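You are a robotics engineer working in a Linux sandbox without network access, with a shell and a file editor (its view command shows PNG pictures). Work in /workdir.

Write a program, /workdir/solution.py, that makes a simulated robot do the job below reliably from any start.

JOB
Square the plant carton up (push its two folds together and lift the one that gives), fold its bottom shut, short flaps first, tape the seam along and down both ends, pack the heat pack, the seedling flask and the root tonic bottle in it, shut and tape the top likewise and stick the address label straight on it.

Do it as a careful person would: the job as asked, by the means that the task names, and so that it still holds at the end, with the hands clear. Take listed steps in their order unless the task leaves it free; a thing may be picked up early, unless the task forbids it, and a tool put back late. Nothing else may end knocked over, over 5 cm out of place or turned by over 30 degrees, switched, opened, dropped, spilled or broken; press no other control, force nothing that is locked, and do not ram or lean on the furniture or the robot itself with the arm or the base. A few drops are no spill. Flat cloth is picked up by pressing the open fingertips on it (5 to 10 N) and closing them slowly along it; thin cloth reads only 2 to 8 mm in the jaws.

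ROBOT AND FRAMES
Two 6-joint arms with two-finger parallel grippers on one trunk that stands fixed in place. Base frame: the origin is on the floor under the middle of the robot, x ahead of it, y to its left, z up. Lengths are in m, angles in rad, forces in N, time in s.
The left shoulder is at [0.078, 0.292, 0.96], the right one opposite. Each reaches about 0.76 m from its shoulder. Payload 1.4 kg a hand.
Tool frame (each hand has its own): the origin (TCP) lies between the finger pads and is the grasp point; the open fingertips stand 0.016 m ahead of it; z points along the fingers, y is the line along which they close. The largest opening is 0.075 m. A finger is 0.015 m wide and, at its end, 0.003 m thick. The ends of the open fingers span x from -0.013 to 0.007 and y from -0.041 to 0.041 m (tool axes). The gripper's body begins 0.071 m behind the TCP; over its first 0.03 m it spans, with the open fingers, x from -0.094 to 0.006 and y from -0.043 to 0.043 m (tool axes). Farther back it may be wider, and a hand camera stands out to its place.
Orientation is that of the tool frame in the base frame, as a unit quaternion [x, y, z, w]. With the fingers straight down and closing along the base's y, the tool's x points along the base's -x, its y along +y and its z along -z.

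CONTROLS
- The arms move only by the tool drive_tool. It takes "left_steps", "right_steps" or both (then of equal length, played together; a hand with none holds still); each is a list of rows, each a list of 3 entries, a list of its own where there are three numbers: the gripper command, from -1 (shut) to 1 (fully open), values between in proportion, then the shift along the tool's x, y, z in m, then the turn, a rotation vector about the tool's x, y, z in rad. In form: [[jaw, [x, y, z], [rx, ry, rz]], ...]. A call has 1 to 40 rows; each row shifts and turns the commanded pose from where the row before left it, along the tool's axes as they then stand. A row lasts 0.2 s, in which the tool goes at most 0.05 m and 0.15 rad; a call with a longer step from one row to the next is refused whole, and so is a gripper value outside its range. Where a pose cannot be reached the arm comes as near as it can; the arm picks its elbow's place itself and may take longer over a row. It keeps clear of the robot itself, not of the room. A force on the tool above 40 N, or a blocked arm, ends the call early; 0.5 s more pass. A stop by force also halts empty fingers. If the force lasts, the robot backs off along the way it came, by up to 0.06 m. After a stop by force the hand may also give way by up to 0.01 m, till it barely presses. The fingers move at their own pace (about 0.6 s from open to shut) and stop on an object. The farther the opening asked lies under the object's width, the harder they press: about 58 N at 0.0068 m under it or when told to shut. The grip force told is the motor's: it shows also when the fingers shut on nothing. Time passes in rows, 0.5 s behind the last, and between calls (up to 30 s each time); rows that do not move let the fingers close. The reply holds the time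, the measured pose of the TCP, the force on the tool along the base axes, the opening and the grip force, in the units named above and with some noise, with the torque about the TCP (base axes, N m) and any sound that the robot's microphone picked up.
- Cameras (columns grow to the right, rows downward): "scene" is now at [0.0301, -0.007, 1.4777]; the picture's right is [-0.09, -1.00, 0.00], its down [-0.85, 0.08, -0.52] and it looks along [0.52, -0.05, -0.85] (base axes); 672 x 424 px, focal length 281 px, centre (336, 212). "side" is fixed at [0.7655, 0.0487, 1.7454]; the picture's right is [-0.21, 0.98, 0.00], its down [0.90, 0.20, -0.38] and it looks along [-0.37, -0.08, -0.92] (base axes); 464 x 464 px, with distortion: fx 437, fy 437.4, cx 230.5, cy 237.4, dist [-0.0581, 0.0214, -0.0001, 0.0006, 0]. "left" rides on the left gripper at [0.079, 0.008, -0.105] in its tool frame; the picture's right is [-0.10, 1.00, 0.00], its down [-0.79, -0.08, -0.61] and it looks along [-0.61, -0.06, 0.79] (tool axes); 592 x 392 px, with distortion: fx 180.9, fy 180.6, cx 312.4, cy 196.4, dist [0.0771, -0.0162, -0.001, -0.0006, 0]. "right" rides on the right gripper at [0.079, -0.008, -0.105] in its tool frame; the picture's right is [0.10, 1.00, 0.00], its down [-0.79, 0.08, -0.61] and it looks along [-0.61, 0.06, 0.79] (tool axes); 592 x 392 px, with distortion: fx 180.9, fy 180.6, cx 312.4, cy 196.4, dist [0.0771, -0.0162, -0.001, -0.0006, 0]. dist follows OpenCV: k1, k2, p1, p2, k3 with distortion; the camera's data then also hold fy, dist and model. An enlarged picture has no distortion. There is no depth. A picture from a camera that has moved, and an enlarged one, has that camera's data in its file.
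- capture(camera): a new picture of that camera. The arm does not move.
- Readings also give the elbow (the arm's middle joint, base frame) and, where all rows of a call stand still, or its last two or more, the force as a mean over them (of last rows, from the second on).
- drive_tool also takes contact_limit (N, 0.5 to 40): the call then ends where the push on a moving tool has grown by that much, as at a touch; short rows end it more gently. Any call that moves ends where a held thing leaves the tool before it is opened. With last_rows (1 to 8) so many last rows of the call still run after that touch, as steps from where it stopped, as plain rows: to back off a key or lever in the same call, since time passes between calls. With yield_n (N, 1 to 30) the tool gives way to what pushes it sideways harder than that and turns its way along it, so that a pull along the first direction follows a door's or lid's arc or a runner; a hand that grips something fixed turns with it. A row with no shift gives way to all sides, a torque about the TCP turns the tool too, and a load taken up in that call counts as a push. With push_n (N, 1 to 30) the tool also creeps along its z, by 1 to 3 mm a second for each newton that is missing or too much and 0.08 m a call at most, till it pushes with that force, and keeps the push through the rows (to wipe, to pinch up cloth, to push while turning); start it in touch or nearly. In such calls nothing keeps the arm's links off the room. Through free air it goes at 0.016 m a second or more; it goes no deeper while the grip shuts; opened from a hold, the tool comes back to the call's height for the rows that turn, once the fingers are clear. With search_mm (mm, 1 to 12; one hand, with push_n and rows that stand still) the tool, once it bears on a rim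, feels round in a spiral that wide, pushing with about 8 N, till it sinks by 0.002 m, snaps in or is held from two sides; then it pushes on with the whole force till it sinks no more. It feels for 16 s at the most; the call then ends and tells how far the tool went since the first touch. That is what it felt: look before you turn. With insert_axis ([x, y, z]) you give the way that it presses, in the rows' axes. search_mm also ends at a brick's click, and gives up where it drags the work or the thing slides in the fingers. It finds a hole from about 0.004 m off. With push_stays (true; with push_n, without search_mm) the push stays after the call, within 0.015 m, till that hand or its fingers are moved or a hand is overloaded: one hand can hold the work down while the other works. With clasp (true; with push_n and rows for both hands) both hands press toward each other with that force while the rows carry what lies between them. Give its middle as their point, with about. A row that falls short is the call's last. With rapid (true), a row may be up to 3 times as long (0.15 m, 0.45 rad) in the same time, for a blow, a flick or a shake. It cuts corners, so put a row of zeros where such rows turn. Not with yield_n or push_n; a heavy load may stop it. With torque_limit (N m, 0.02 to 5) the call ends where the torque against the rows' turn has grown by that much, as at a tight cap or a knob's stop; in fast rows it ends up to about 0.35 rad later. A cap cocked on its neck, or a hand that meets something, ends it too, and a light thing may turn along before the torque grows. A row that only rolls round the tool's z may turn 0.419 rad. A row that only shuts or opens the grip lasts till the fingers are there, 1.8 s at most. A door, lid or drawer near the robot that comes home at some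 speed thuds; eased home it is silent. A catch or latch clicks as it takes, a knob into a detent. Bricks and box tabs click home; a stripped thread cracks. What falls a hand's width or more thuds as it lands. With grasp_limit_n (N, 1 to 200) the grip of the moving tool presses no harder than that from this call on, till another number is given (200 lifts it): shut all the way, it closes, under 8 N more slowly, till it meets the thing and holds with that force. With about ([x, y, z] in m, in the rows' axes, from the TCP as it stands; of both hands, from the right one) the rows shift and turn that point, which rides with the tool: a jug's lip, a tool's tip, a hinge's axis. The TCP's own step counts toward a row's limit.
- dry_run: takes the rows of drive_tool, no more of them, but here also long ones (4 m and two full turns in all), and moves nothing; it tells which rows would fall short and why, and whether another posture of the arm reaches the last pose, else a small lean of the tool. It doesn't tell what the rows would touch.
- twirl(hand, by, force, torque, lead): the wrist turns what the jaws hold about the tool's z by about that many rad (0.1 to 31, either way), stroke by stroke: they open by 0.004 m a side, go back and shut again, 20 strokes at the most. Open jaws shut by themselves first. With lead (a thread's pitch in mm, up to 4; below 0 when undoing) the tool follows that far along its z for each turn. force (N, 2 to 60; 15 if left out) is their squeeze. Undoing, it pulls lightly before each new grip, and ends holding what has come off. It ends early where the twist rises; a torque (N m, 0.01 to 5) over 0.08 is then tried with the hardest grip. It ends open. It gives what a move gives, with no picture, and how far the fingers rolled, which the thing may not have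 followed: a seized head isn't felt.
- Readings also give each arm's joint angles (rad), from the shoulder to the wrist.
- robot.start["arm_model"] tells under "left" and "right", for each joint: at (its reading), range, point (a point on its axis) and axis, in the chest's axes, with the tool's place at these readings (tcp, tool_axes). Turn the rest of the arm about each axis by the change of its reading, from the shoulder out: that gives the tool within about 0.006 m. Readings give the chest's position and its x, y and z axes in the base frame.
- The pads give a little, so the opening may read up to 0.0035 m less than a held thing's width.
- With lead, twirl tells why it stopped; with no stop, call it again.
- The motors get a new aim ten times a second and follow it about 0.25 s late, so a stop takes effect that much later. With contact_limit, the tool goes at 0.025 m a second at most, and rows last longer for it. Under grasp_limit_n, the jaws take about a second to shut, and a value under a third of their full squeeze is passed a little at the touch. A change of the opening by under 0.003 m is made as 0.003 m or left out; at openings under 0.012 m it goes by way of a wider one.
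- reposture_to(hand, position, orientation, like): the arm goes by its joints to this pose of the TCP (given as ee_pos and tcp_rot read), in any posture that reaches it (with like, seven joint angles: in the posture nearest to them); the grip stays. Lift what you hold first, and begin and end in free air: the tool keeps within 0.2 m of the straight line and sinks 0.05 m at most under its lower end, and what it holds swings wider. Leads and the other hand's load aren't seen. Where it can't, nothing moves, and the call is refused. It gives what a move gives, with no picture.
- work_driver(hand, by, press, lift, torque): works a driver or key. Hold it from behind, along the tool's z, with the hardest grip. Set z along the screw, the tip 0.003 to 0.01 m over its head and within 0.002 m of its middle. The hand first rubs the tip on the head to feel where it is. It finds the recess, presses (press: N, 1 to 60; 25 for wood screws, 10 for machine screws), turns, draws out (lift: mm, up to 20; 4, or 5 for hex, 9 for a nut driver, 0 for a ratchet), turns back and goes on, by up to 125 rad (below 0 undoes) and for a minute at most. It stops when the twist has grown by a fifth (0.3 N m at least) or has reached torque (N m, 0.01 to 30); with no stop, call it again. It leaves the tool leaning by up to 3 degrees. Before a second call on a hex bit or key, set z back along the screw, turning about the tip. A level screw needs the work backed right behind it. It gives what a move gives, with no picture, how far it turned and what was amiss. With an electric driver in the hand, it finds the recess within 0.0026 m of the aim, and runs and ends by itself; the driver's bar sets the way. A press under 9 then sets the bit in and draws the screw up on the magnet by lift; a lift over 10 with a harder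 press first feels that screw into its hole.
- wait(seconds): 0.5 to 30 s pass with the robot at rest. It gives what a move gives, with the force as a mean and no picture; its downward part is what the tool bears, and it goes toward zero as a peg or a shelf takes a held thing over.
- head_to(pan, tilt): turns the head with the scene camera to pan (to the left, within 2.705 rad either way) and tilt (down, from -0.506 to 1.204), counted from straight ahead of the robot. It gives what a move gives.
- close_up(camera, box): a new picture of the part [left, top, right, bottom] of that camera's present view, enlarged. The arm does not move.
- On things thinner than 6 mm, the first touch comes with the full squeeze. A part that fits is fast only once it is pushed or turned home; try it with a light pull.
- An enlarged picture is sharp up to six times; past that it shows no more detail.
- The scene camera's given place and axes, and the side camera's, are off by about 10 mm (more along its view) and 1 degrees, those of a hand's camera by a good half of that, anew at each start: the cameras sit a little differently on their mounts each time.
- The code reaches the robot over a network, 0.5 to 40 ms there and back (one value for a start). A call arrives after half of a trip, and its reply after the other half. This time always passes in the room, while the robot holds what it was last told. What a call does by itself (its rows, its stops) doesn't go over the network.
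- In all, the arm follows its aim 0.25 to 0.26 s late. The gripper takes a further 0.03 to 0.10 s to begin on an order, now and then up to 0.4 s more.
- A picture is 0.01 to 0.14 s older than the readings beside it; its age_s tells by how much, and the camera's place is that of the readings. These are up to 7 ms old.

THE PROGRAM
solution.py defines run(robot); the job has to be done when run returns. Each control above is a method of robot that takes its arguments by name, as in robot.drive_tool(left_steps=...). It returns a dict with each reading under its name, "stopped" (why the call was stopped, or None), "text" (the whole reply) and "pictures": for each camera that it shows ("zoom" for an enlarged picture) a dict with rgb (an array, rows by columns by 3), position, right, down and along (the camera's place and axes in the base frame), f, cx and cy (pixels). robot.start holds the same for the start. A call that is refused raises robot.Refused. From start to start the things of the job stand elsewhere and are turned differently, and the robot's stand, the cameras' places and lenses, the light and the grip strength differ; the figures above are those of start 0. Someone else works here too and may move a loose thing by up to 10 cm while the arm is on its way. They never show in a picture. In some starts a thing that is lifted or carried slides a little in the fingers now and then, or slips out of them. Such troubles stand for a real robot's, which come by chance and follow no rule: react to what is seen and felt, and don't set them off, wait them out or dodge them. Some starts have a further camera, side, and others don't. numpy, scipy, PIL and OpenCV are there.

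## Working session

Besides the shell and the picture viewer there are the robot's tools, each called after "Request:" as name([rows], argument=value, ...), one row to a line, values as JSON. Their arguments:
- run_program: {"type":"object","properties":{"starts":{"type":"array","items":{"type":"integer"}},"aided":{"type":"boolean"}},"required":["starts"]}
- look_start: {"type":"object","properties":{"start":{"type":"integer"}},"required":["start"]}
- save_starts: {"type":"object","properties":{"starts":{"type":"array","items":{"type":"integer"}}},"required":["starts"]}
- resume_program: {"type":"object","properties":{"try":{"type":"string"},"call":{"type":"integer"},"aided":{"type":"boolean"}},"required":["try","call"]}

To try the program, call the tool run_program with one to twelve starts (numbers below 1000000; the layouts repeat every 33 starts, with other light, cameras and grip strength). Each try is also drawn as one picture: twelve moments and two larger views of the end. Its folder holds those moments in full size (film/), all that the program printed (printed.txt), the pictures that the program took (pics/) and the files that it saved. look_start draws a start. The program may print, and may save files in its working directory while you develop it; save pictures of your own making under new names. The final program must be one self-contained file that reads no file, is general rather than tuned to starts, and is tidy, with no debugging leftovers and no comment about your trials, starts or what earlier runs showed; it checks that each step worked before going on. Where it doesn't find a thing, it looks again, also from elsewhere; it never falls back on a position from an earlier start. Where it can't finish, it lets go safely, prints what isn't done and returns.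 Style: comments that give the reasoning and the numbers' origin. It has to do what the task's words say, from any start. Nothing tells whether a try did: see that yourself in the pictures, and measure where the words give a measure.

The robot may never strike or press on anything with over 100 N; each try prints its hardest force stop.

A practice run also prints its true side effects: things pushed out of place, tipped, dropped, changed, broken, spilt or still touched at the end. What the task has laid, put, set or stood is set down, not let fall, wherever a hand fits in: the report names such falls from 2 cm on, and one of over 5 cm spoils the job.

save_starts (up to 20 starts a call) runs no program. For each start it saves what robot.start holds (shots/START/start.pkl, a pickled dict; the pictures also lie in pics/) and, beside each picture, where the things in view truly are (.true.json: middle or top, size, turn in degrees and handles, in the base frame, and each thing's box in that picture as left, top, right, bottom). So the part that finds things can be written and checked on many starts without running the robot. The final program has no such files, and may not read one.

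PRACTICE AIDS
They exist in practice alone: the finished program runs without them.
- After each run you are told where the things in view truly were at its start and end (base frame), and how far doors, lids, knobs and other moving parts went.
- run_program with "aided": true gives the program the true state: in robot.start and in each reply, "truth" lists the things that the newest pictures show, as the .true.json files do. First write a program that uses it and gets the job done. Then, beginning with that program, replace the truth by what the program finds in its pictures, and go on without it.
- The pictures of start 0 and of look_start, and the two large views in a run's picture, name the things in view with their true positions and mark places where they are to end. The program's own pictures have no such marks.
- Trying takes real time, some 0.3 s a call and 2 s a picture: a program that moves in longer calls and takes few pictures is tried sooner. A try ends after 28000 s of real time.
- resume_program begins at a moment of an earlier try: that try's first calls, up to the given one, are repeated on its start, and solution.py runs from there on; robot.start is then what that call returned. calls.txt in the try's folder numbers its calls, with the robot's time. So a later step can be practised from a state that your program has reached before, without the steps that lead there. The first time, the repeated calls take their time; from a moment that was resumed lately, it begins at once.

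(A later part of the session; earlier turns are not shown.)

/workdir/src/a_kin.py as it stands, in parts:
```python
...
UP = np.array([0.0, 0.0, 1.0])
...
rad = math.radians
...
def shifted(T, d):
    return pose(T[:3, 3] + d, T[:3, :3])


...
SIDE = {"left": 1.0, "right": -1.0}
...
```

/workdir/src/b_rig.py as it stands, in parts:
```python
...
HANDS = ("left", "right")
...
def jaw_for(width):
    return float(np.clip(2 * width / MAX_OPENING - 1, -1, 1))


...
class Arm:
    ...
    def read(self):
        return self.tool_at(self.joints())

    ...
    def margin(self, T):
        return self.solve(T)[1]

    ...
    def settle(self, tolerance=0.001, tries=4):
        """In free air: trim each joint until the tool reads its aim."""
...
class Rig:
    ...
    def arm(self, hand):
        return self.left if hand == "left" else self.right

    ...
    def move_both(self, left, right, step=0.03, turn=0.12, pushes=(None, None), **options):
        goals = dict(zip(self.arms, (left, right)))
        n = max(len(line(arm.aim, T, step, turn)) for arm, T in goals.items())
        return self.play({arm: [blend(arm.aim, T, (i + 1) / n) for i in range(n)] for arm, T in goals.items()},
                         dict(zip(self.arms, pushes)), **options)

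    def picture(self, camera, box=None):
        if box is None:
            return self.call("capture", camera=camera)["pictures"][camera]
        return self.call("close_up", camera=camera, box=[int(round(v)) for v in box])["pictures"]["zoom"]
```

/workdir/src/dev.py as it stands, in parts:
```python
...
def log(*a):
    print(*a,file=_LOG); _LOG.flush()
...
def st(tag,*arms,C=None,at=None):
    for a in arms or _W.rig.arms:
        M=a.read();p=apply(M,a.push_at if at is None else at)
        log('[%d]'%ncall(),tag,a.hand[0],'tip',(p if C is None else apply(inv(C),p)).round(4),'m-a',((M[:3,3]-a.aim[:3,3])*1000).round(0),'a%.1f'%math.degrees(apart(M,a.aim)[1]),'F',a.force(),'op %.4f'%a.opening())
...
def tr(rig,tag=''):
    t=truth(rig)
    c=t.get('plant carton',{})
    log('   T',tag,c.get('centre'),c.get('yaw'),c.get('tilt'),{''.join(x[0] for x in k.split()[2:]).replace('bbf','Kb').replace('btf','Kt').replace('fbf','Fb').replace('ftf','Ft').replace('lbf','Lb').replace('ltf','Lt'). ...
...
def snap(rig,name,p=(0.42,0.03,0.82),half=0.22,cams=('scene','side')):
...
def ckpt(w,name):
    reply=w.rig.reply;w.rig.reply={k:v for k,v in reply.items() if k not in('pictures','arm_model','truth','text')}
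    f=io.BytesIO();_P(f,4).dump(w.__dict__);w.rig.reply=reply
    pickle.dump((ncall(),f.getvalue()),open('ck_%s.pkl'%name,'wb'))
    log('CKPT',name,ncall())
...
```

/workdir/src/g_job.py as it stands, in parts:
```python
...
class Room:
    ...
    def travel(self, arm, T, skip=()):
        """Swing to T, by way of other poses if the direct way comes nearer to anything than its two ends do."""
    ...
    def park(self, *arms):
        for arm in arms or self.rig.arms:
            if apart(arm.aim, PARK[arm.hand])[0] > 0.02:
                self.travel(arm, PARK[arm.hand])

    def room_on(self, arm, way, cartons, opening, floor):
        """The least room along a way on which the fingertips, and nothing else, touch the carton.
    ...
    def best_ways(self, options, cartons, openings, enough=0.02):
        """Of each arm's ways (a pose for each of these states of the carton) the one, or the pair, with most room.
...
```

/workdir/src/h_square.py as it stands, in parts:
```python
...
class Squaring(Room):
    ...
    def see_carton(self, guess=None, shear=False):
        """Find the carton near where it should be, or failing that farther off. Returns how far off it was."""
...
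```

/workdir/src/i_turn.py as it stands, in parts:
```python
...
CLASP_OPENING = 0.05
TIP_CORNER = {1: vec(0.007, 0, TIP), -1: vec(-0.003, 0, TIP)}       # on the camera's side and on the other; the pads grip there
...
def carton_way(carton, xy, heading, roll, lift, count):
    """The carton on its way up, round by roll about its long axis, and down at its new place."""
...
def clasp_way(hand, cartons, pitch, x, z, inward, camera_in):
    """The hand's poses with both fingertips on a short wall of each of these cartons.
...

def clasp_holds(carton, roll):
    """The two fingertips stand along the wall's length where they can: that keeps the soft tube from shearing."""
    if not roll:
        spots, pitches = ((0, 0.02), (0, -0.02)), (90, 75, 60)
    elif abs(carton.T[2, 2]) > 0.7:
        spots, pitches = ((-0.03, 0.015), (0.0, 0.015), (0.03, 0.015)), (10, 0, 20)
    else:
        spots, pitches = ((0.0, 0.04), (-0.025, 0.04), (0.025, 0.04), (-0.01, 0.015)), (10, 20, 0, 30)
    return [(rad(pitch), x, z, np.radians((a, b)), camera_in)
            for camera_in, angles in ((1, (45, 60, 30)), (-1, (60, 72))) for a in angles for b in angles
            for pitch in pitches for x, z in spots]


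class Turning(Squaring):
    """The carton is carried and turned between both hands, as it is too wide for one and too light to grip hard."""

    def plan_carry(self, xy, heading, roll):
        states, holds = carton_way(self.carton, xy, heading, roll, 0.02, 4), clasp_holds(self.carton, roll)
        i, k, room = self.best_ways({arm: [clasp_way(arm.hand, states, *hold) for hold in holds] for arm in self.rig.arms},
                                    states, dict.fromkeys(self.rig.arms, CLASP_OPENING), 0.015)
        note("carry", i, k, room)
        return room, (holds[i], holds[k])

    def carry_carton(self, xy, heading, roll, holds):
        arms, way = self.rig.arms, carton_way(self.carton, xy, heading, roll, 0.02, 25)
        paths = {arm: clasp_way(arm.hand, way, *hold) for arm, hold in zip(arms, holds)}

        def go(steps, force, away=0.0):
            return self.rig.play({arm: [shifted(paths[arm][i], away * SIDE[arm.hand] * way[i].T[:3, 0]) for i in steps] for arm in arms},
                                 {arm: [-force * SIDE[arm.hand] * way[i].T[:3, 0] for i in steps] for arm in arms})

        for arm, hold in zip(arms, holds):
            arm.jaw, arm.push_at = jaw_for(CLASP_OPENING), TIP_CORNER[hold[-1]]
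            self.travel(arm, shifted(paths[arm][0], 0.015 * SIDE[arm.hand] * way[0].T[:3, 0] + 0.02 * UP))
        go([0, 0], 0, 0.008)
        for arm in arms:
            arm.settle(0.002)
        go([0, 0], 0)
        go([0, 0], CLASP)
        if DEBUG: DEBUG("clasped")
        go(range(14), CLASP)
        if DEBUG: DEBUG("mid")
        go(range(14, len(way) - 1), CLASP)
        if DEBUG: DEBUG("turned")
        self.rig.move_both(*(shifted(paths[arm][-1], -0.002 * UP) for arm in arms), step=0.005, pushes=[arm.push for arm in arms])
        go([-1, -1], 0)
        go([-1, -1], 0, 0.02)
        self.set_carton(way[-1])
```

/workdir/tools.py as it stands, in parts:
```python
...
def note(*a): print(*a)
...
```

View /tmp/a.png

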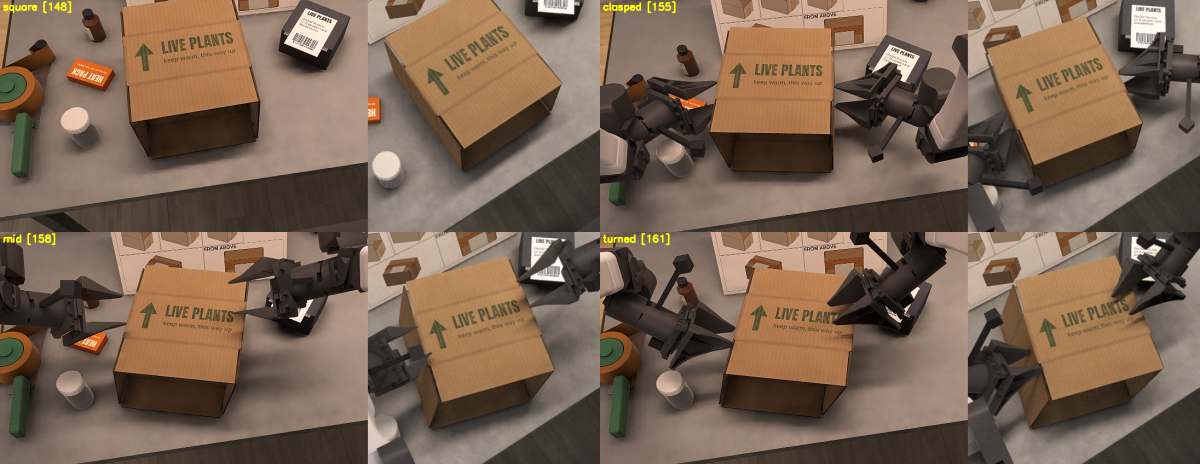

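```bash
cd /workdir; python3 - <<'E'
import re
s=open('src/i_turn.py').read()
old=s[s.index('def clasp_holds'):s.index('class Turning')]
new='''def clasp_holds(carton, roll):
    """For each spot on the short walls, the holds there. Both hands must press at the same spot, or the carton spins.

    The two fingertips stand along the wall's length where they can: that keeps the soft tube from shearing.
    """
    if not roll:
        spots, pitches = ((0, 0.02), (0, -0.02)), (90, 75, 60)
    elif abs(carton.T[2, 2]) > 0.7:
        spots, pitches = ((0.0, 0.015), (-0.03, 0.015), (0.03, 0.015)), (10, 0, 20)
    else:
        spots, pitches = ((0.0, 0.02), (0.0, 0.04), (-0.025, 0.04), (0.025, 0.04)), (10, 20, 0, 30)
    return [[(rad(pitch), x, z, np.radians((a, b)), camera_in)
             for camera_in, angles in ((1, (45, 60, 30)), (-1, (60, 72))) for a in angles for b in angles for pitch in pitches]
            for x, z in spots]


'''
s=s.replace(old,new)
old=s[s.index('    def plan_carry'):s.index('    def carry_carton')]
new='''    def plan_carry(self, xy, heading, roll):
        states, best = carton_way(self.carton, xy, heading, roll, 0.02, 4), (-1.0, None)
        for holds in clasp_holds(self.carton, roll):
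            i, k, room = self.best_ways({arm: [clasp_way(arm.hand, states, *hold) for hold in holds] for arm in self.rig.arms},
                                        states, dict.fromkeys(self.rig.arms, CLASP_OPENING), 0.015)
            note("carry", i, k, room)
            if room > best[0]:
                best = (room, (holds[i], holds[k]))
            if room > 0.012:
                break
        return best

'''
s=s.replace(old,new)
open('src/i_turn.py','w').write(s)
E
cat > exp/e28.py <<'E'
def main(w):
    global DEBUG
    rig,eyes=w.rig,w.eyes
    L,R=rig.arms
    def DEBUG(tag): st(tag);snap(rig,tag,p=(0.45,0,0.88));tr(rig)
    room,holds=w.plan_carry((0.45,0.0),rad(90),rad(90));log(holds)
    w.carry_carton((0.45,0.0),rad(90),rad(90),holds)
    w.park();snap(rig,'up',p=(0.45,0,0.88));tr(rig);w.see_carton(shear=True)
    ckpt(w,'up')
E
./mk exp/e28.py 41 square
```

```text
resume try runs/041_start17 call 148
```

Request:
resume_program(try="runs/041_start17", call=148, aided=true)

```text
start 17: the program ran to its end; ended at 324 s after 22 calls; force stops 0; side effects: none; picture: runs/042_start17/film.png
truly, at the start (base frame, m): plant carton middle [0.467, 0.049, 0.742], turned -86.0 degrees; heat pack middle [0.593, 0.217, 0.751], turned 60.0 degrees; plant carton inside top [0.418, 0.046, 0.818], turned -86.0 degrees; seedling flask middle [0.442, 0.234, 0.779], turned 173.0 degrees; root tonic bottle middle [0.711, 0.214, 0.781], turned 143.0 degrees; address label middle [0.585, -0.263, 0.815], turned -128.0 degrees; plant carton back bottom flap middle [0.383, -0.106, 0.751], turned to 0.0 degrees (shut 90.0, open 0.0); plant carton front bottom flap middle [0.374, 0.044, 0.742], turned to 0.0 degrees (shut 90.0, open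 0.0); plant carton left bottom flap middle [0.375, 0.079, 0.748], turned to 0.0 degrees (shut 90.0, open 0.0); plant carton back wall middle [0.477, -0.1, 0.751], turned to 178.0 degrees (shut 90.0, open 0.0); plant carton left wall middle [0.465, 0.085, 0.748], turned to 2.0 degrees (shut 90.0, open 0.0); plant carton back top flap middle [0.57, -0.094, 0.751], turned to 0.0 degrees (shut 90.0, open 0.0); plant carton front top flap middle [0.561, 0.055, 0.742], turned to 0.0 degrees (shut 90.0, open 0.0); plant carton left top flap middle [0.555, 0.09, 0.748], turned to 0.0 degrees (shut 90.0, open 0.0); green tape gun middle [0.517, 0.37, 0.769], turned 1.0 degrees
truly, at the end (base frame, m): plant carton middle [0.503, -0.003, 0.742], turned -87.0 degrees; heat pack middle [0.593, 0.226, 0.751], turned 62.0 degrees; plant carton inside top [0.453, -0.005, 0.818], turned -87.0 degrees; seedling flask middle [0.442, 0.234, 0.779], turned 173.0 degrees; root tonic bottle middle [0.711, 0.214, 0.781], turned 143.0 degrees; address label middle [0.585, -0.263, 0.815], turned -128.0 degrees; pot deck middle [0.518, -0.595, 0.754], turned -2.0 degrees; parts block middle [0.408, -0.82, 0.748], turned -90.0 degrees; green tape gun middle [0.517, 0.37, 0.769], turned 1.0 degrees; level float middle [0.408, -0.863, 0.789], turned -90.0 degrees
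truly, parts that move: plant carton back bottom flap turns from 90 (shut) to 0 (open) degrees: 0 at the start, -6.6 to 0.5 on the way, -0.9 at the end; plant carton front bottom flap turns from 90 (shut) to 0 (open) degrees: 0 at the start, -0.1 to 0.2 on the way, 0 at the end; plant carton left bottom flap turns from 90 (shut) to 0 (open) degrees: 0 at the start, 0 to 0.4 on the way, 0.3 at the end; plant carton back wall turns from 90 (shut) to 0 (open) degrees: 178 at the start, 45 to 178 on the way, 88.3 at the end; plant carton left wall turns from 90 (shut) to 0 (open) degrees: 2 at the start, 2 to 135 on the way, 91.7 at the end; plant carton back top flap turns from 90 (shut) to 0 (open) degrees: 0 at the start, 0 to 0.1 on the way, 0.1 at the end; plant carton front top flap turns from 90 (shut) to 0 (open) degrees: 0 at the start, 0 to 1 on the way, 1 at the end; plant carton left top flap turns from 90 (shut) to 0 (open) degrees: 0 at the start, 0 to 0 on the way, 0 at the end
EXC                                ~~~~~~~~~~~~^^^^^^^^^^^^
  File "solution.py", line 1120, in see_carton
    raise Failed("the carton is not to be seen")
<run_path>.Failed: the carton is not to be seen
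```

```bash
cd /workdir; R=$(./last); cat $R/log.txt; ./mont 2 600 $R/s_*.png
```

```text
[148] carry 44 7 0.0005888809113055709
[148] carry 37 37 0.010545417240226625
[148] carry 41 0 0.015
((0.3490658503988659, -0.025, 0.04, array([1.0472, 1.2566]), -1), (0.17453292519943295, -0.025, 0.04, array([0.7854, 0.7854]), 1))
[153] clasped l tip [0.4858 0.1198 0.8575] m-a [ 1. -1. -1.] a0.1 F [-4.8  8.7  4.1] op 0.0496
[153] clasped r tip [ 0.4951 -0.1056  0.8578] m-a [ 1.  1. -1.] a0.2 F [-1.5 -8.5  3.5] op 0.0500
   T  [0.507, 0.005, 0.742] -88.0 0 {'Kb': -1.2, 'Kt': 0.0, 'bw': 90.1, 'Fb': 0.0, 'Lb': 0.3, 'Lt': 0.0, 'lw': 89.9, 'Rb': 1.2, 'Rt': -0.0, 'rw': 89.9}
[156] mid l tip [0.4792 0.0943 0.9664] m-a [-10. -23.   7.] a5.0 F [-3.1 -1.  -1.1] op 0.0496
[156] mid r tip [ 0.4826 -0.0893  0.9652] m-a [-12.  19.   6.] a4.6 F [-7.1  1.3 -1. ] op 0.0500
   T  [0.499, -0.008, 0.742] -86.0 0 {'Kb': -0.9, 'Kt': 0.1, 'bw': 89.9, 'Fb': -0.0, 'Lb': 0.3, 'Lt': 0.0, 'lw': 90.1, 'Rb': 1.2, 'Rt': -0.0, 'rw': 90.1}
[159] turned l tip [0.4857 0.0916 0.925 ] m-a [ -4. -22.   8.] a3.5 F [-6.7 -0.9  1.4] op 0.0496
[159] turned r tip [ 0.4845 -0.092   0.9249] m-a [-5. 21.  8.] a3.2 F [-5.6  0.9 -0.6] op 0.0500
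   T  [0.499, -0.008, 0.742] -86.0 0 {'Kb': -0.9, 'Kt': 0.1, 'bw': 89.9, 'Fb': -0.0, 'Lb': 0.3, 'Lt': 0.0, 'lw': 90.1, 'Rb': 1.2, 'Rt': -0.0, 'rw': 90.1}
   T  [0.503, -0.003, 0.742] -87.0 0 {}
[169] carton False [ 0.4612 -0.0134  0.871 ] 76.38696166474769 fill 0.846 off 0.0270
[170] carton True [ 0.4625 -0.015   0.871 ] 74.59646855496386 fill 0.847 off 0.0305
Traceback (most recent call last):
  File "solution.py", line 1531, in run
    try: main(w)
         ~~~~^^^
  File "solution.py", line 1560, in main
    w.park();snap(rig,'up',p=(0.45,0,0.88));tr(rig);w.see_carton(shear=True)
                                                    ~~~~~~~~~~~~^^^^^^^^^^^^
  File "solution.py", line 1120, in see_carton
    raise Failed("the carton is not to be seen")
<run_path>.Failed: the carton is not to be seen
```

View /tmp/a.png

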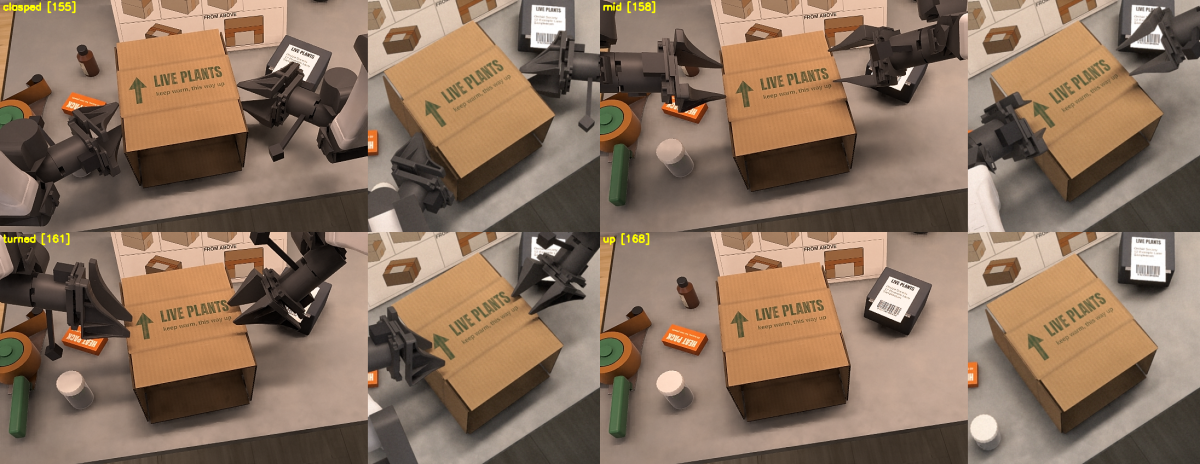

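```bash
cd /workdir; cat > exp/e29.py <<'E'
def main(w):
    rig,eyes=w.rig,w.eyes
    L,R=arms=rig.arms
    c=w.carton;u=c.T[:3,0]
    hold=(rad(10),-0.0,0.0,np.radians((45,45)),1)
    hold=(rad(10),-0.025,0.04,np.radians((45,45)),1)
    P={a:clasp_way(a.hand,[c]*4,*hold)[0] for a in arms}
    for a in arms:
        a.jaw,a.push_at=jaw_for(0.05),TIP_CORNER[1]
        w.travel(a,shifted(P[a],0.015*SIDE[a.hand]*u+0.02*UP))
    def go(z,f,away=0): rig.move_both(*(shifted(P[a],z*UP+away*SIDE[a.hand]*u) for a in arms),pushes=[-f*SIDE[a.hand]*u for a in arms],step=0.005)
    go(0,0,0.008)
    for a in arms: a.settle(0.002)
    go(0,0);ckpt(w,'near')
    for f in (7,14):
        go(0,f);go(0,f);st('f%d'%f)
        if f==7: snap(rig,'c',cams=HANDS)
        for z in (0.005,0.01,0.02):
            go(z,f);st('z%.3f'%z);rig.picture('scene');tr(rig)
        snap(rig,'l',cams=HANDS)
        go(0,f);go(0,0,0.004)
E
./mk exp/e29.py 41 square
```

```text
resume try runs/041_start17 call 148
```

Request:
resume_program(try="runs/041_start17", call=148, aided=true)

```text
start 17: the program ran to its end; ended at 317 s after 34 calls; force stops 0; side effects: mo carton right is still touched; mo carton left is still touched; mo flask is still touched; picture: runs/043_start17/film.png
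truly, at the start (base frame, m): plant carton middle [0.467, 0.049, 0.742], turned -86.0 degrees; heat pack middle [0.593, 0.217, 0.751], turned 60.0 degrees; plant carton inside top [0.418, 0.046, 0.818], turned -86.0 degrees; seedling flask middle [0.442, 0.234, 0.779], turned 173.0 degrees; root tonic bottle middle [0.711, 0.214, 0.781], turned 143.0 degrees; address label middle [0.585, -0.263, 0.815], turned -128.0 degrees; plant carton back bottom flap middle [0.383, -0.106, 0.751], turned to 0.0 degrees (shut 90.0, open 0.0); plant carton front bottom flap middle [0.374, 0.044, 0.742], turned to 0.0 degrees (shut 90.0, open 0.0); plant carton left bottom flap middle [0.375, 0.079, 0.748], turned to 0.0 degrees (shut 90.0, open 0.0); plant carton back wall middle [0.477, -0.1, 0.751], turned to 178.0 degrees (shut 90.0, open 0.0); plant carton left wall middle [0.465, 0.085, 0.748], turned to 2.0 degrees (shut 90.0, open 0.0); plant carton back top flap middle [0.57, -0.094, 0.751], turned to 0.0 degrees (shut 90.0, open 0.0); plant carton front top flap middle [0.561, 0.055, 0.742], turned to 0.0 degrees (shut 90.0, open 0.0); plant carton left top flap middle [0.555, 0.09, 0.748], turned to 0.0 degrees (shut 90.0, open 0.0); green tape gun middle [0.517, 0.37, 0.769], turned 1.0 degrees
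truly, at the end (base frame, m): plant carton middle [0.499, 0.018, 0.743], turned -86.0 degrees; heat pack middle [0.593, 0.226, 0.751], turned 62.0 degrees; plant carton inside top [0.449, 0.016, 0.82], turned -86.0 degrees; seedling flask middle [0.43, 0.241, 0.779], turned 178.0 degrees; root tonic bottle middle [0.711, 0.214, 0.781], turned 143.0 degrees; address label middle [0.585, -0.263, 0.815], turned -128.0 degrees; plant carton left wall middle [0.491, 0.119, 0.818], turned to 80.9 degrees (shut 90.0, open 0.0); plant carton right wall middle [0.508, -0.104, 0.821], turned to 80.9 degrees (shut 90.0, open 0.0); plant carton right bottom flap middle [0.418, -0.11, 0.821], turned to 1.2 degrees (shut 90.0, open 0.0); plant carton left bottom flap middle [0.402, 0.112, 0.818], turned to 0.3 degrees (shut 90.0, open 0.0); plant carton left top flap middle [0.581, 0.126, 0.818], turned to 0.0 degrees (shut 90.0, open 0.0); plant carton right top flap middle [0.598, -0.097, 0.821], turned to -0.0 degrees (shut 90.0, open 0.0); plant carton back wall middle [0.5, -0.003, 0.896], turned to 99.1 degrees (shut 90.0, open 0.0); plant carton back bottom flap middle [0.407, -0.01, 0.896], turned to -1.1 degrees (shut 90.0, open 0.0); plant carton front bottom flap middle [0.405, 0.011, 0.743], turned to 0.1 degrees (shut 90.0, open 0.0); plant carton back top flap middle [0.594, 0.004, 0.896], turned to 0.0 degrees (shut 90.0, open 0.0)
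truly, parts that move: plant carton back bottom flap turns from 90 (shut) to 0 (open) degrees: 0 at the start, -1.2 to 0 on the way, -1.1 at the end; plant carton front bottom flap turns from 90 (shut) to 0 (open) degrees: 0 at the start, 0 to 0.1 on the way, 0.1 at the end; plant carton left bottom flap turns from 90 (shut) to 0 (open) degrees: 0 at the start, 0 to 0.3 on the way, 0.3 at the end; plant carton back wall turns from 90 (shut) to 0 (open) degrees: 178 at the start, 88.3 to 178 on the way, 99.1 at the end; plant carton left wall turns from 90 (shut) to 0 (open) degrees: 2 at the start, 2 to 91.7 on the way, 80.9 at the end; plant carton back top flap turns from 90 (shut) to 0 (open) degrees: 0 at the start, 0 to 0 on the way, 0 at the end; plant carton front top flap turns from 90 (shut) to 0 (open) degrees: 0 at the start, 0 to 0.2 on the way, 0.2 at the end; plant carton left top flap turns from 90 (shut) to 0 (open) degrees: 0 at the start, 0 to 0 on the way, 0 at the end
```

```bash
cd /workdir; R=$(./last); cut -c1-130 $R/log.txt; ./mont 1 1200 $R/s_*.png
```

```text
CKPT near 156
[158] f7 l tip [0.4896 0.1207 0.8669] m-a [ 5. -0.  8.] a3.3 F [-0.9  7.9  6.6] op 0.0490
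[158] f7 r tip [ 0.4929 -0.103   0.8588] m-a [-1.  3.  0.] a0.9 F [-1.3 -8.   1.8] op 0.0500
[161] z0.005 l tip [0.4879 0.1205 0.8671] m-a [ 3. -0.  4.] a2.2 F [1.7 6.9 1.7] op 0.0490
[161] z0.005 r tip [ 0.4913 -0.1033  0.8595] m-a [-3.  3. -4.] a0.9 F [ 1.  -6.6 -6.6] op 0.0500
   T  [0.506, 0.007, 0.742] -89.0 0 {'Kb': -1.2, 'Kt': 0.0, 'bw': 89.9, 'Fb': 0.0, 'Lb': 0.3, 'Lt': 0.0, 'lw': 90.1, 'Rb': 1.2, 'R
[163] z0.010 l tip [0.4856 0.1207 0.8653] m-a [ 1. -0. -3.] a0.8 F [1.3 7.5 0.6] op 0.0493
[163] z0.010 r tip [ 0.4909 -0.1032  0.862 ] m-a [-3.  3. -6.] a0.9 F [ 3.5 -6.3 -5.2] op 0.0500
   T  [0.506, 0.007, 0.743] -89.0 1 {'Kb': -1.2, 'Kt': 0.0, 'bw': 90.7, 'Fb': 0.0, 'Lb': 0.3, 'Lt': 0.0, 'lw': 89.3, 'Rb': 1.2, 'R
[165] z0.020 l tip [0.4821 0.1205 0.8653] m-a [ -3.  -0. -13.] a2.6 F [ 1.6  6.8 -1.6] op 0.0493
[165] z0.020 r tip [ 0.4904 -0.1029  0.8731] m-a [-4.  3. -5.] a0.9 F [ 3.2 -5.8 -6.5] op 0.0500
   T  [0.505, 0.007, 0.749] -89.0 4 {'Kb': -1.2, 'Kt': 0.0, 'bw': 93.6, 'Fb': 0.0, 'Lb': 0.3, 'Lt': 0.0, 'lw': 86.4, 'Rb': 1.2, 'R
[172] f14 l tip [0.4847 0.1176 0.866 ] m-a [ 0. -3.  7.] a3.2 F [-2.9 14.7  5.1] op 0.0493
[172] f14 r tip [ 0.4908 -0.1025  0.8569] m-a [-3.  4. -2.] a1.1 F [ -2.5 -15.3   3.3] op 0.0500
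[173] z0.005 l tip [0.4849 0.1175 0.8668] m-a [ 0. -3.  3.] a2.2 F [ 1.4 13.6 -2.3] op 0.0493
[173] z0.005 r tip [ 0.4921 -0.1026  0.8574] m-a [-2.  4. -6.] a0.7 F [  3.3 -13.6  -4.4] op 0.0500
   T  [0.508, 0.006, 0.742] -88.0 0 {'Kb': -1.1, 'Kt': 0.0, 'bw': 89.9, 'Fb': 0.1, 'Lb': 0.3, 'Lt': 0.0, 'lw': 90.1, 'Rb': 1.2, 'R
[175] z0.010 l tip [0.4849 0.1175 0.8669] m-a [ 0. -3. -2.] a0.8 F [ 0.7 13.4 -2.6] op 0.0493
[175] z0.010 r tip [ 0.491  -0.1027  0.8629] m-a [-3.  3. -5.] a0.7 F [  2.9 -13.8  -6.3] op 0.0500
   T  [0.507, 0.006, 0.744] -88.0 1 {'Kb': -1.1, 'Kt': 0.0, 'bw': 91.3, 'Fb': 0.1, 'Lb': 0.3, 'Lt': 0.0, 'lw': 88.7, 'Rb': 1.2, 'R
[177] z0.020 l tip [0.4827 0.1173 0.8676] m-a [ -2.  -3. -11.] a1.9 F [ 0.5 12.  -6.3] op 0.0496
[177] z0.020 r tip [ 0.4918 -0.1027  0.8739] m-a [-3.  3. -4.] a0.6 F [  2.4 -13.1  -3.8] op 0.0500
   T  [0.505, 0.006, 0.746] -87.0 2 {'Kb': -1.1, 'Kt': 0.0, 'bw': 92.4, 'Fb': 0.1, 'Lb': 0.3, 'Lt': 0.0, 'lw': 87.6, 'Rb': 1.2, 'R
```

View /tmp/a.png

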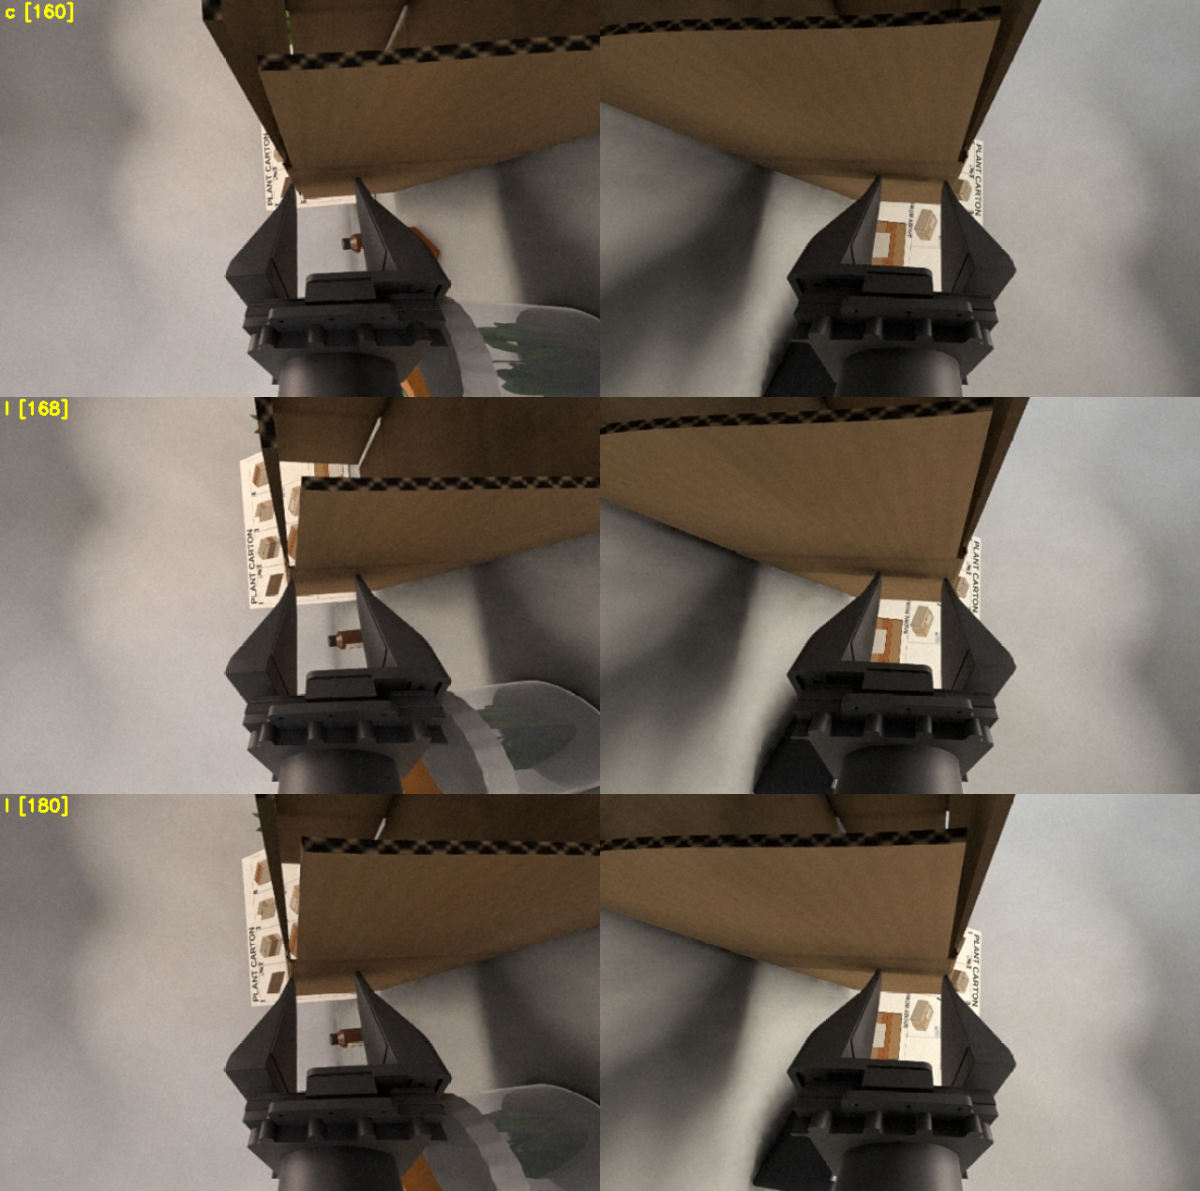

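```bash
cd /workdir; cat > exp/e29.py <<'E'
def main(w):
    rig,eyes=w.rig,w.eyes
    L,R=arms=rig.arms
    c=w.carton;u=c.T[:3,0]
    H={L:(rad(20),-0.025,0.04,np.radians((60,60)),-1),R:(rad(10),-0.025,0.04,np.radians((45,45)),1)}
    P={a:clasp_way(a.hand,[c]*4,*H[a])[0] for a in arms}
    for a in arms:
        a.jaw,a.push_at=jaw_for(0.05),TIP_CORNER[H[a][-1]]
        w.travel(a,shifted(P[a],0.015*SIDE[a.hand]*u+0.02*UP))
    def go(z,f,away=0): rig.move_both(*(shifted(P[a],z*UP+away*SIDE[a.hand]*u) for a in arms),pushes=[-f*SIDE[a.hand]*u for a in arms],step=0.005)
    go(0,0,0.008)
    for a in arms: a.settle(0.002)
    go(0,0)
    for f in (7,14):
        go(0,f);go(0,f);st('f%d'%f)
        if f==7: snap(rig,'c',cams=HANDS)
        for z in (0.01,0.02,0.03):
            go(z,f);st('z%.3f'%z);rig.picture('scene');tr(rig)
        snap(rig,'l',cams=HANDS)
        go(0,f);go(0,0,0.004)
E
./mk exp/e29.py 41 square
```

```text
resume try runs/041_start17 call 148
```

Request:
resume_program(try="runs/041_start17", call=148, aided=true)

```text
start 17: the program ran to its end; ended at 318 s after 31 calls; force stops 0; side effects: mo carton right is still touched; picture: runs/044_start17/film.png
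truly, at the start (base frame, m): plant carton middle [0.467, 0.049, 0.742], turned -86.0 degrees; heat pack middle [0.593, 0.217, 0.751], turned 60.0 degrees; plant carton inside top [0.418, 0.046, 0.818], turned -86.0 degrees; seedling flask middle [0.442, 0.234, 0.779], turned 173.0 degrees; root tonic bottle middle [0.711, 0.214, 0.781], turned 143.0 degrees; address label middle [0.585, -0.263, 0.815], turned -128.0 degrees; plant carton back bottom flap middle [0.383, -0.106, 0.751], turned to 0.0 degrees (shut 90.0, open 0.0); plant carton front bottom flap middle [0.374, 0.044, 0.742], turned to 0.0 degrees (shut 90.0, open 0.0); plant carton left bottom flap middle [0.375, 0.079, 0.748], turned to 0.0 degrees (shut 90.0, open 0.0); plant carton back wall middle [0.477, -0.1, 0.751], turned to 178.0 degrees (shut 90.0, open 0.0); plant carton left wall middle [0.465, 0.085, 0.748], turned to 2.0 degrees (shut 90.0, open 0.0); plant carton back top flap middle [0.57, -0.094, 0.751], turned to 0.0 degrees (shut 90.0, open 0.0); plant carton front top flap middle [0.561, 0.055, 0.742], turned to 0.0 degrees (shut 90.0, open 0.0); plant carton left top flap middle [0.555, 0.09, 0.748], turned to 0.0 degrees (shut 90.0, open 0.0); green tape gun middle [0.517, 0.37, 0.769], turned 1.0 degrees
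truly, at the end (base frame, m): plant carton middle [0.512, 0.006, 0.742], turned -87.0 degrees; heat pack middle [0.593, 0.226, 0.751], turned 62.0 degrees; plant carton inside top [0.463, 0.003, 0.818], turned -87.0 degrees; seedling flask middle [0.442, 0.234, 0.779], turned 173.0 degrees; root tonic bottle middle [0.711, 0.214, 0.781], turned 143.0 degrees; address label middle [0.585, -0.263, 0.815], turned -128.0 degrees; plant carton left wall middle [0.506, 0.116, 0.819], turned to 88.9 degrees (shut 90.0, open 0.0); plant carton right wall middle [0.519, -0.107, 0.819], turned to 88.9 degrees (shut 90.0, open 0.0); plant carton left bottom flap middle [0.416, 0.111, 0.819], turned to 0.3 degrees (shut 90.0, open 0.0); plant carton right bottom flap middle [0.429, -0.112, 0.818], turned to 1.2 degrees (shut 90.0, open 0.0); plant carton left top flap middle [0.595, 0.122, 0.819], turned to 0.0 degrees (shut 90.0, open 0.0); plant carton right top flap middle [0.609, -0.101, 0.818], turned to -0.0 degrees (shut 90.0, open 0.0); plant carton back wall middle [0.512, 0.003, 0.895], turned to 91.1 degrees (shut 90.0, open 0.0); plant carton back bottom flap middle [0.419, -0.002, 0.896], turned to -1.1 degrees (shut 90.0, open 0.0); plant carton back top flap middle [0.606, 0.009, 0.895], turned to 0.0 degrees (shut 90.0, open 0.0); plant carton front bottom flap middle [0.419, 0.0, 0.742], turned to 0.4 degrees (shut 90.0, open 0.0)
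truly, parts that move: plant carton back bottom flap turns from 90 (shut) to 0 (open) degrees: 0 at the start, -1.2 to 0 on the way, -1.1 at the end; plant carton front bottom flap turns from 90 (shut) to 0 (open) degrees: 0 at the start, 0 to 0.4 on the way, 0.4 at the end; plant carton left bottom flap turns from 90 (shut) to 0 (open) degrees: 0 at the start, 0 to 0.3 on the way, 0.3 at the end; plant carton back wall turns from 90 (shut) to 0 (open) degrees: 178 at the start, 83.9 to 178 on the way, 91.1 at the end; plant carton left wall turns from 90 (shut) to 0 (open) degrees: 2 at the start, 2 to 96.1 on the way, 88.9 at the end; plant carton back top flap turns from 90 (shut) to 0 (open) degrees: 0 at the start, 0 to 0 on the way, 0 at the end; plant carton front top flap turns from 90 (shut) to 0 (open) degrees: 0 at the start, 0 to 0.2 on the way, 0.2 at the end; plant carton left top flap turns from 90 (shut) to 0 (open) degrees: 0 at the start, 0 to 0 on the way, 0 at the end
```

```bash
cd /workdir; R=$(./last); cut -c1-130 $R/log.txt; ./mont 1 800 $R/s_*.png
```

```text
[155] f7 l tip [0.4848 0.1196 0.8593] m-a [ 0. -1.  1.] a0.4 F [-2.8  8.8 -0.4] op 0.0496
[155] f7 r tip [ 0.4951 -0.1052  0.8578] m-a [ 1.  1. -1.] a0.2 F [-0.2 -8.   2.6] op 0.0500
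[158] z0.010 l tip [0.4826 0.1195 0.862 ] m-a [-2. -1. -6.] a1.0 F [ 1.7  6.7 -2.6] op 0.0496
[158] z0.010 r tip [ 0.4923 -0.1059  0.8613] m-a [-2.  0. -7.] a1.5 F [ 0.1 -6.3 -3.4] op 0.0500
   T  [0.502, 0.004, 0.744] -88.0 1 {'Kb': -1.2, 'Kt': 0.0, 'bw': 90.3, 'Fb': 0.0, 'Lb': 0.3, 'Lt': 0.0, 'lw': 89.7, 'Rb': 1.2, 'R
[160] z0.020 l tip [0.4817 0.1191 0.8706] m-a [-3. -2. -8.] a1.1 F [ 3.1  6.6 -4.8] op 0.0496
[160] z0.020 r tip [ 0.4938 -0.1053  0.8741] m-a [-1.  1. -4.] a0.7 F [ 2.9 -6.5 -5.4] op 0.0500
   T  [0.508, 0.009, 0.747] -85.0 3 {'Kb': -1.2, 'Kt': 0.0, 'bw': 88.8, 'Fb': 0.0, 'Lb': 0.3, 'Lt': 0.0, 'lw': 91.2, 'Rb': 1.2, 'R
[162] z0.030 l tip [0.4823 0.1188 0.8817] m-a [-2. -2. -7.] a0.8 F [ 2.2  7.5 -3.4] op 0.0496
[162] z0.030 r tip [ 0.4943 -0.1056  0.8838] m-a [-0.  1. -5.] a0.8 F [ 3.2 -6.6 -4.7] op 0.0500
   T  [0.509, 0.008, 0.753] -85.0 6 {'Kb': -1.2, 'Kt': 0.0, 'bw': 85.4, 'Fb': 0.0, 'Lb': 0.3, 'Lt': 0.0, 'lw': 94.6, 'Rb': 1.2, 'R
[169] f14 l tip [0.483  0.1182 0.8574] m-a [-1. -2. -1.] a1.0 F [-3.3 15.3  3.2] op 0.0496
[169] f14 r tip [ 0.4946 -0.1034  0.8568] m-a [ 0.  3. -2.] a0.5 F [  0.4 -12.3   2.2] op 0.0500
[170] z0.010 l tip [0.4819 0.1173 0.8607] m-a [-3. -3. -8.] a1.6 F [-1.  12.4 -0.2] op 0.0496
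[170] z0.010 r tip [ 0.4942 -0.1043  0.8628] m-a [-0.  2. -6.] a0.9 F [  3.2 -13.3  -4.5] op 0.0500
   T  [0.509, 0.007, 0.744] -85.0 1 {'Kb': -1.2, 'Kt': 0.0, 'bw': 90.9, 'Fb': 0.0, 'Lb': 0.3, 'Lt': 0.0, 'lw': 89.1, 'Rb': 1.2, 'R
[172] z0.020 l tip [0.4814 0.117  0.8689] m-a [-3. -4. -9.] a1.7 F [ 2.3 13.2 -4.5] op 0.0496
[172] z0.020 r tip [ 0.4944 -0.1042  0.873 ] m-a [-0.  2. -5.] a0.8 F [  2.8 -10.7  -4.4] op 0.0500
   T  [0.508, 0.008, 0.749] -85.0 3 {'Kb': -1.2, 'Kt': 0.0, 'bw': 89.5, 'Fb': 0.0, 'Lb': 0.3, 'Lt': 0.0, 'lw': 90.5, 'Rb': 1.2, 'R
[174] z0.030 l tip [0.4835 0.1169 0.8839] m-a [-1. -4. -4.] a0.7 F [ 1.8 11.9 -3.9] op 0.0496
[174] z0.030 r tip [ 0.4942 -0.1037  0.8834] m-a [-0.  3. -5.] a0.9 F [  2.5 -12.   -6.9] op 0.0500
   T  [0.511, 0.007, 0.755] -86.0 7 {'Kb': -1.2, 'Kt': 0.0, 'bw': 84.1, 'Fb': 0.0, 'Lb': 0.3, 'Lt': 0.0, 'lw': 95.9, 'Rb': 1.2, 'R
```

View /tmp/a.png

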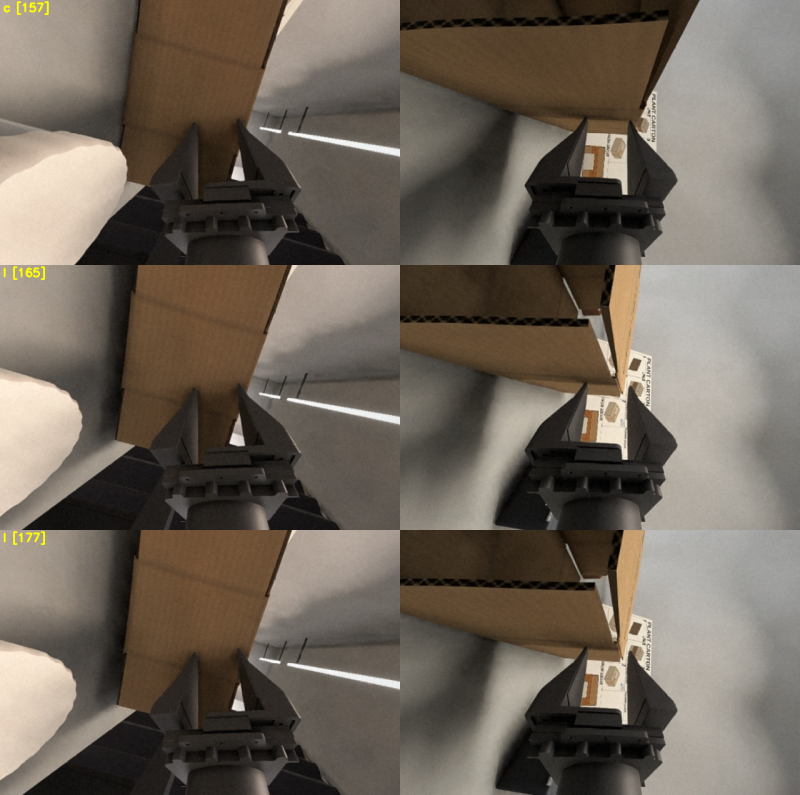

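```bash
cd /workdir; cat > exp/e29.py <<'E'
def main(w):
    rig,eyes=w.rig,w.eyes
    L,R=arms=rig.arms
    first=True
    for cam,ang,op in ((1,45,0.05),(1,30,0.05),(1,60,0.05),(1,75,0.05),(-1,60,0.05),(-1,75,0.05),(1,45,0.0)):
        c=w.carton;u=c.T[:3,0]
        H={L:(rad(20),-0.0,0.03,np.radians((60,60)),-1),R:(rad(10),-0.0,0.03,np.radians((ang,ang)),cam)}
        P={a:clasp_way(a.hand,[c]*4,*H[a])[0] for a in arms}
        log('---',cam,ang,op,[w.room_on(a,[P[a]],[c],0.05,-1) for a in arms])
        if R.margin(P[R])<0.02: continue
        for a in arms:
            a.jaw,a.push_at=jaw_for(op if a is R else 0.05),TIP_CORNER[H[a][-1]]
            if first or a is R: w.travel(a,shifted(P[a],0.015*SIDE[a.hand]*u+0.02*UP))
        first=False
        def go(z,f,away=0): rig.move_both(*(shifted(P[a],z*UP+away*SIDE[a.hand]*u) for a in arms),pushes=[-f*SIDE[a.hand]*u for a in arms],step=0.005)
        go(0,0,0.008)
        for a in arms: a.settle(0.002)
        go(0,0)
        f=8
        go(0,f);go(0,f)
        go(0.03,f);st('up');rig.picture('scene');tr(rig)
        go(-0.003,f);go(0,0,0.0);go(0,0,0.02)
        w.see_carton(shear=True)
E
./mk exp/e29.py 41 square
```

```text
resume try runs/041_start17 call 148
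```

Request:
resume_program(try="runs/041_start17", call=148, aided=true)

```text
start 17: the program ran to its end; ended at 377 s after 74 calls; force stops 0; side effects: none; picture: runs/045_start17/film.png
truly, at the start (base frame, m): plant carton middle [0.467, 0.049, 0.742], turned -86.0 degrees; heat pack middle [0.593, 0.217, 0.751], turned 60.0 degrees; plant carton inside top [0.418, 0.046, 0.818], turned -86.0 degrees; seedling flask middle [0.442, 0.234, 0.779], turned 173.0 degrees; root tonic bottle middle [0.711, 0.214, 0.781], turned 143.0 degrees; address label middle [0.585, -0.263, 0.815], turned -128.0 degrees; plant carton back bottom flap middle [0.383, -0.106, 0.751], turned to 0.0 degrees (shut 90.0, open 0.0); plant carton front bottom flap middle [0.374, 0.044, 0.742], turned to 0.0 degrees (shut 90.0, open 0.0); plant carton left bottom flap middle [0.375, 0.079, 0.748], turned to 0.0 degrees (shut 90.0, open 0.0); plant carton back wall middle [0.477, -0.1, 0.751], turned to 178.0 degrees (shut 90.0, open 0.0); plant carton left wall middle [0.465, 0.085, 0.748], turned to 2.0 degrees (shut 90.0, open 0.0); plant carton back top flap middle [0.57, -0.094, 0.751], turned to 0.0 degrees (shut 90.0, open 0.0); plant carton front top flap middle [0.561, 0.055, 0.742], turned to 0.0 degrees (shut 90.0, open 0.0); plant carton left top flap middle [0.555, 0.09, 0.748], turned to 0.0 degrees (shut 90.0, open 0.0); green tape gun middle [0.517, 0.37, 0.769], turned 1.0 degrees
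truly, at the end (base frame, m): plant carton middle [0.527, -0.005, 0.742], turned -80.0 degrees; heat pack middle [0.593, 0.226, 0.751], turned 62.0 degrees; seedling flask middle [0.442, 0.234, 0.779], turned 173.0 degrees; root tonic bottle middle [0.711, 0.214, 0.781], turned 143.0 degrees; address label middle [0.585, -0.263, 0.815], turned -128.0 degrees; plant carton right wall middle [0.546, -0.116, 0.819], turned to 89.6 degrees (shut 90.0, open 0.0); plant carton left wall middle [0.508, 0.105, 0.819], turned to 89.6 degrees (shut 90.0, open 0.0); plant carton left bottom flap middle [0.42, 0.09, 0.819], turned to 0.3 degrees (shut 90.0, open 0.0); plant carton right bottom flap middle [0.457, -0.13, 0.818], turned to 1.2 degrees (shut 90.0, open 0.0); plant carton right top flap middle [0.634, -0.101, 0.818], turned to -0.0 degrees (shut 90.0, open 0.0); plant carton left top flap middle [0.597, 0.12, 0.819], turned to 0.0 degrees (shut 90.0, open 0.0); plant carton back wall middle [0.527, -0.006, 0.895], turned to 90.4 degrees (shut 90.0, open 0.0); label feeder middle [0.605, -0.279, 0.777], turned -128.0 degrees; plant carton back bottom flap middle [0.435, -0.021, 0.896], turned to -1.1 degrees (shut 90.0, open 0.0); plant carton back top flap middle [0.62, 0.01, 0.895], turned to 0.0 degrees (shut 90.0, open 0.0); plant carton front bottom flap middle [0.435, -0.021, 0.742], turned to 0.4 degrees (shut 90.0, open 0.0)
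truly, parts that move: plant carton back bottom flap turns from 90 (shut) to 0 (open) degrees: 0 at the start, -1.2 to 0 on the way, -1.1 at the end; plant carton front bottom flap turns from 90 (shut) to 0 (open) degrees: 0 at the start, 0 to 0.4 on the way, 0.4 at the end; plant carton left bottom flap turns from 90 (shut) to 0 (open) degrees: 0 at the start, 0 to 0.3 on the way, 0.3 at the end; plant carton back wall turns from 90 (shut) to 0 (open) degrees: 178 at the start, 84.5 to 178 on the way, 90.4 at the end; plant carton left wall turns from 90 (shut) to 0 (open) degrees: 2 at the start, 2 to 95.5 on the way, 89.6 at the end; plant carton back top flap turns from 90 (shut) to 0 (open) degrees: 0 at the start, 0 to 0 on the way, 0 at the end; plant carton front top flap turns from 90 (shut) to 0 (open) degrees: 0 at the start, 0 to 0 on the way, 0 at the end; plant carton left top flap turns from 90 (shut) to 0 (open) degrees: 0 at the start, 0 to 0 on the way, 0 at the end
EXC ^^^^^^^^^^^^^^^^^^
  File "solution.py", line 993, in travel
    raise Failed("the %s arm cannot reach where it has to go" % arm.hand)
<run_path>.Failed: the right arm cannot reach where it has to go
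```

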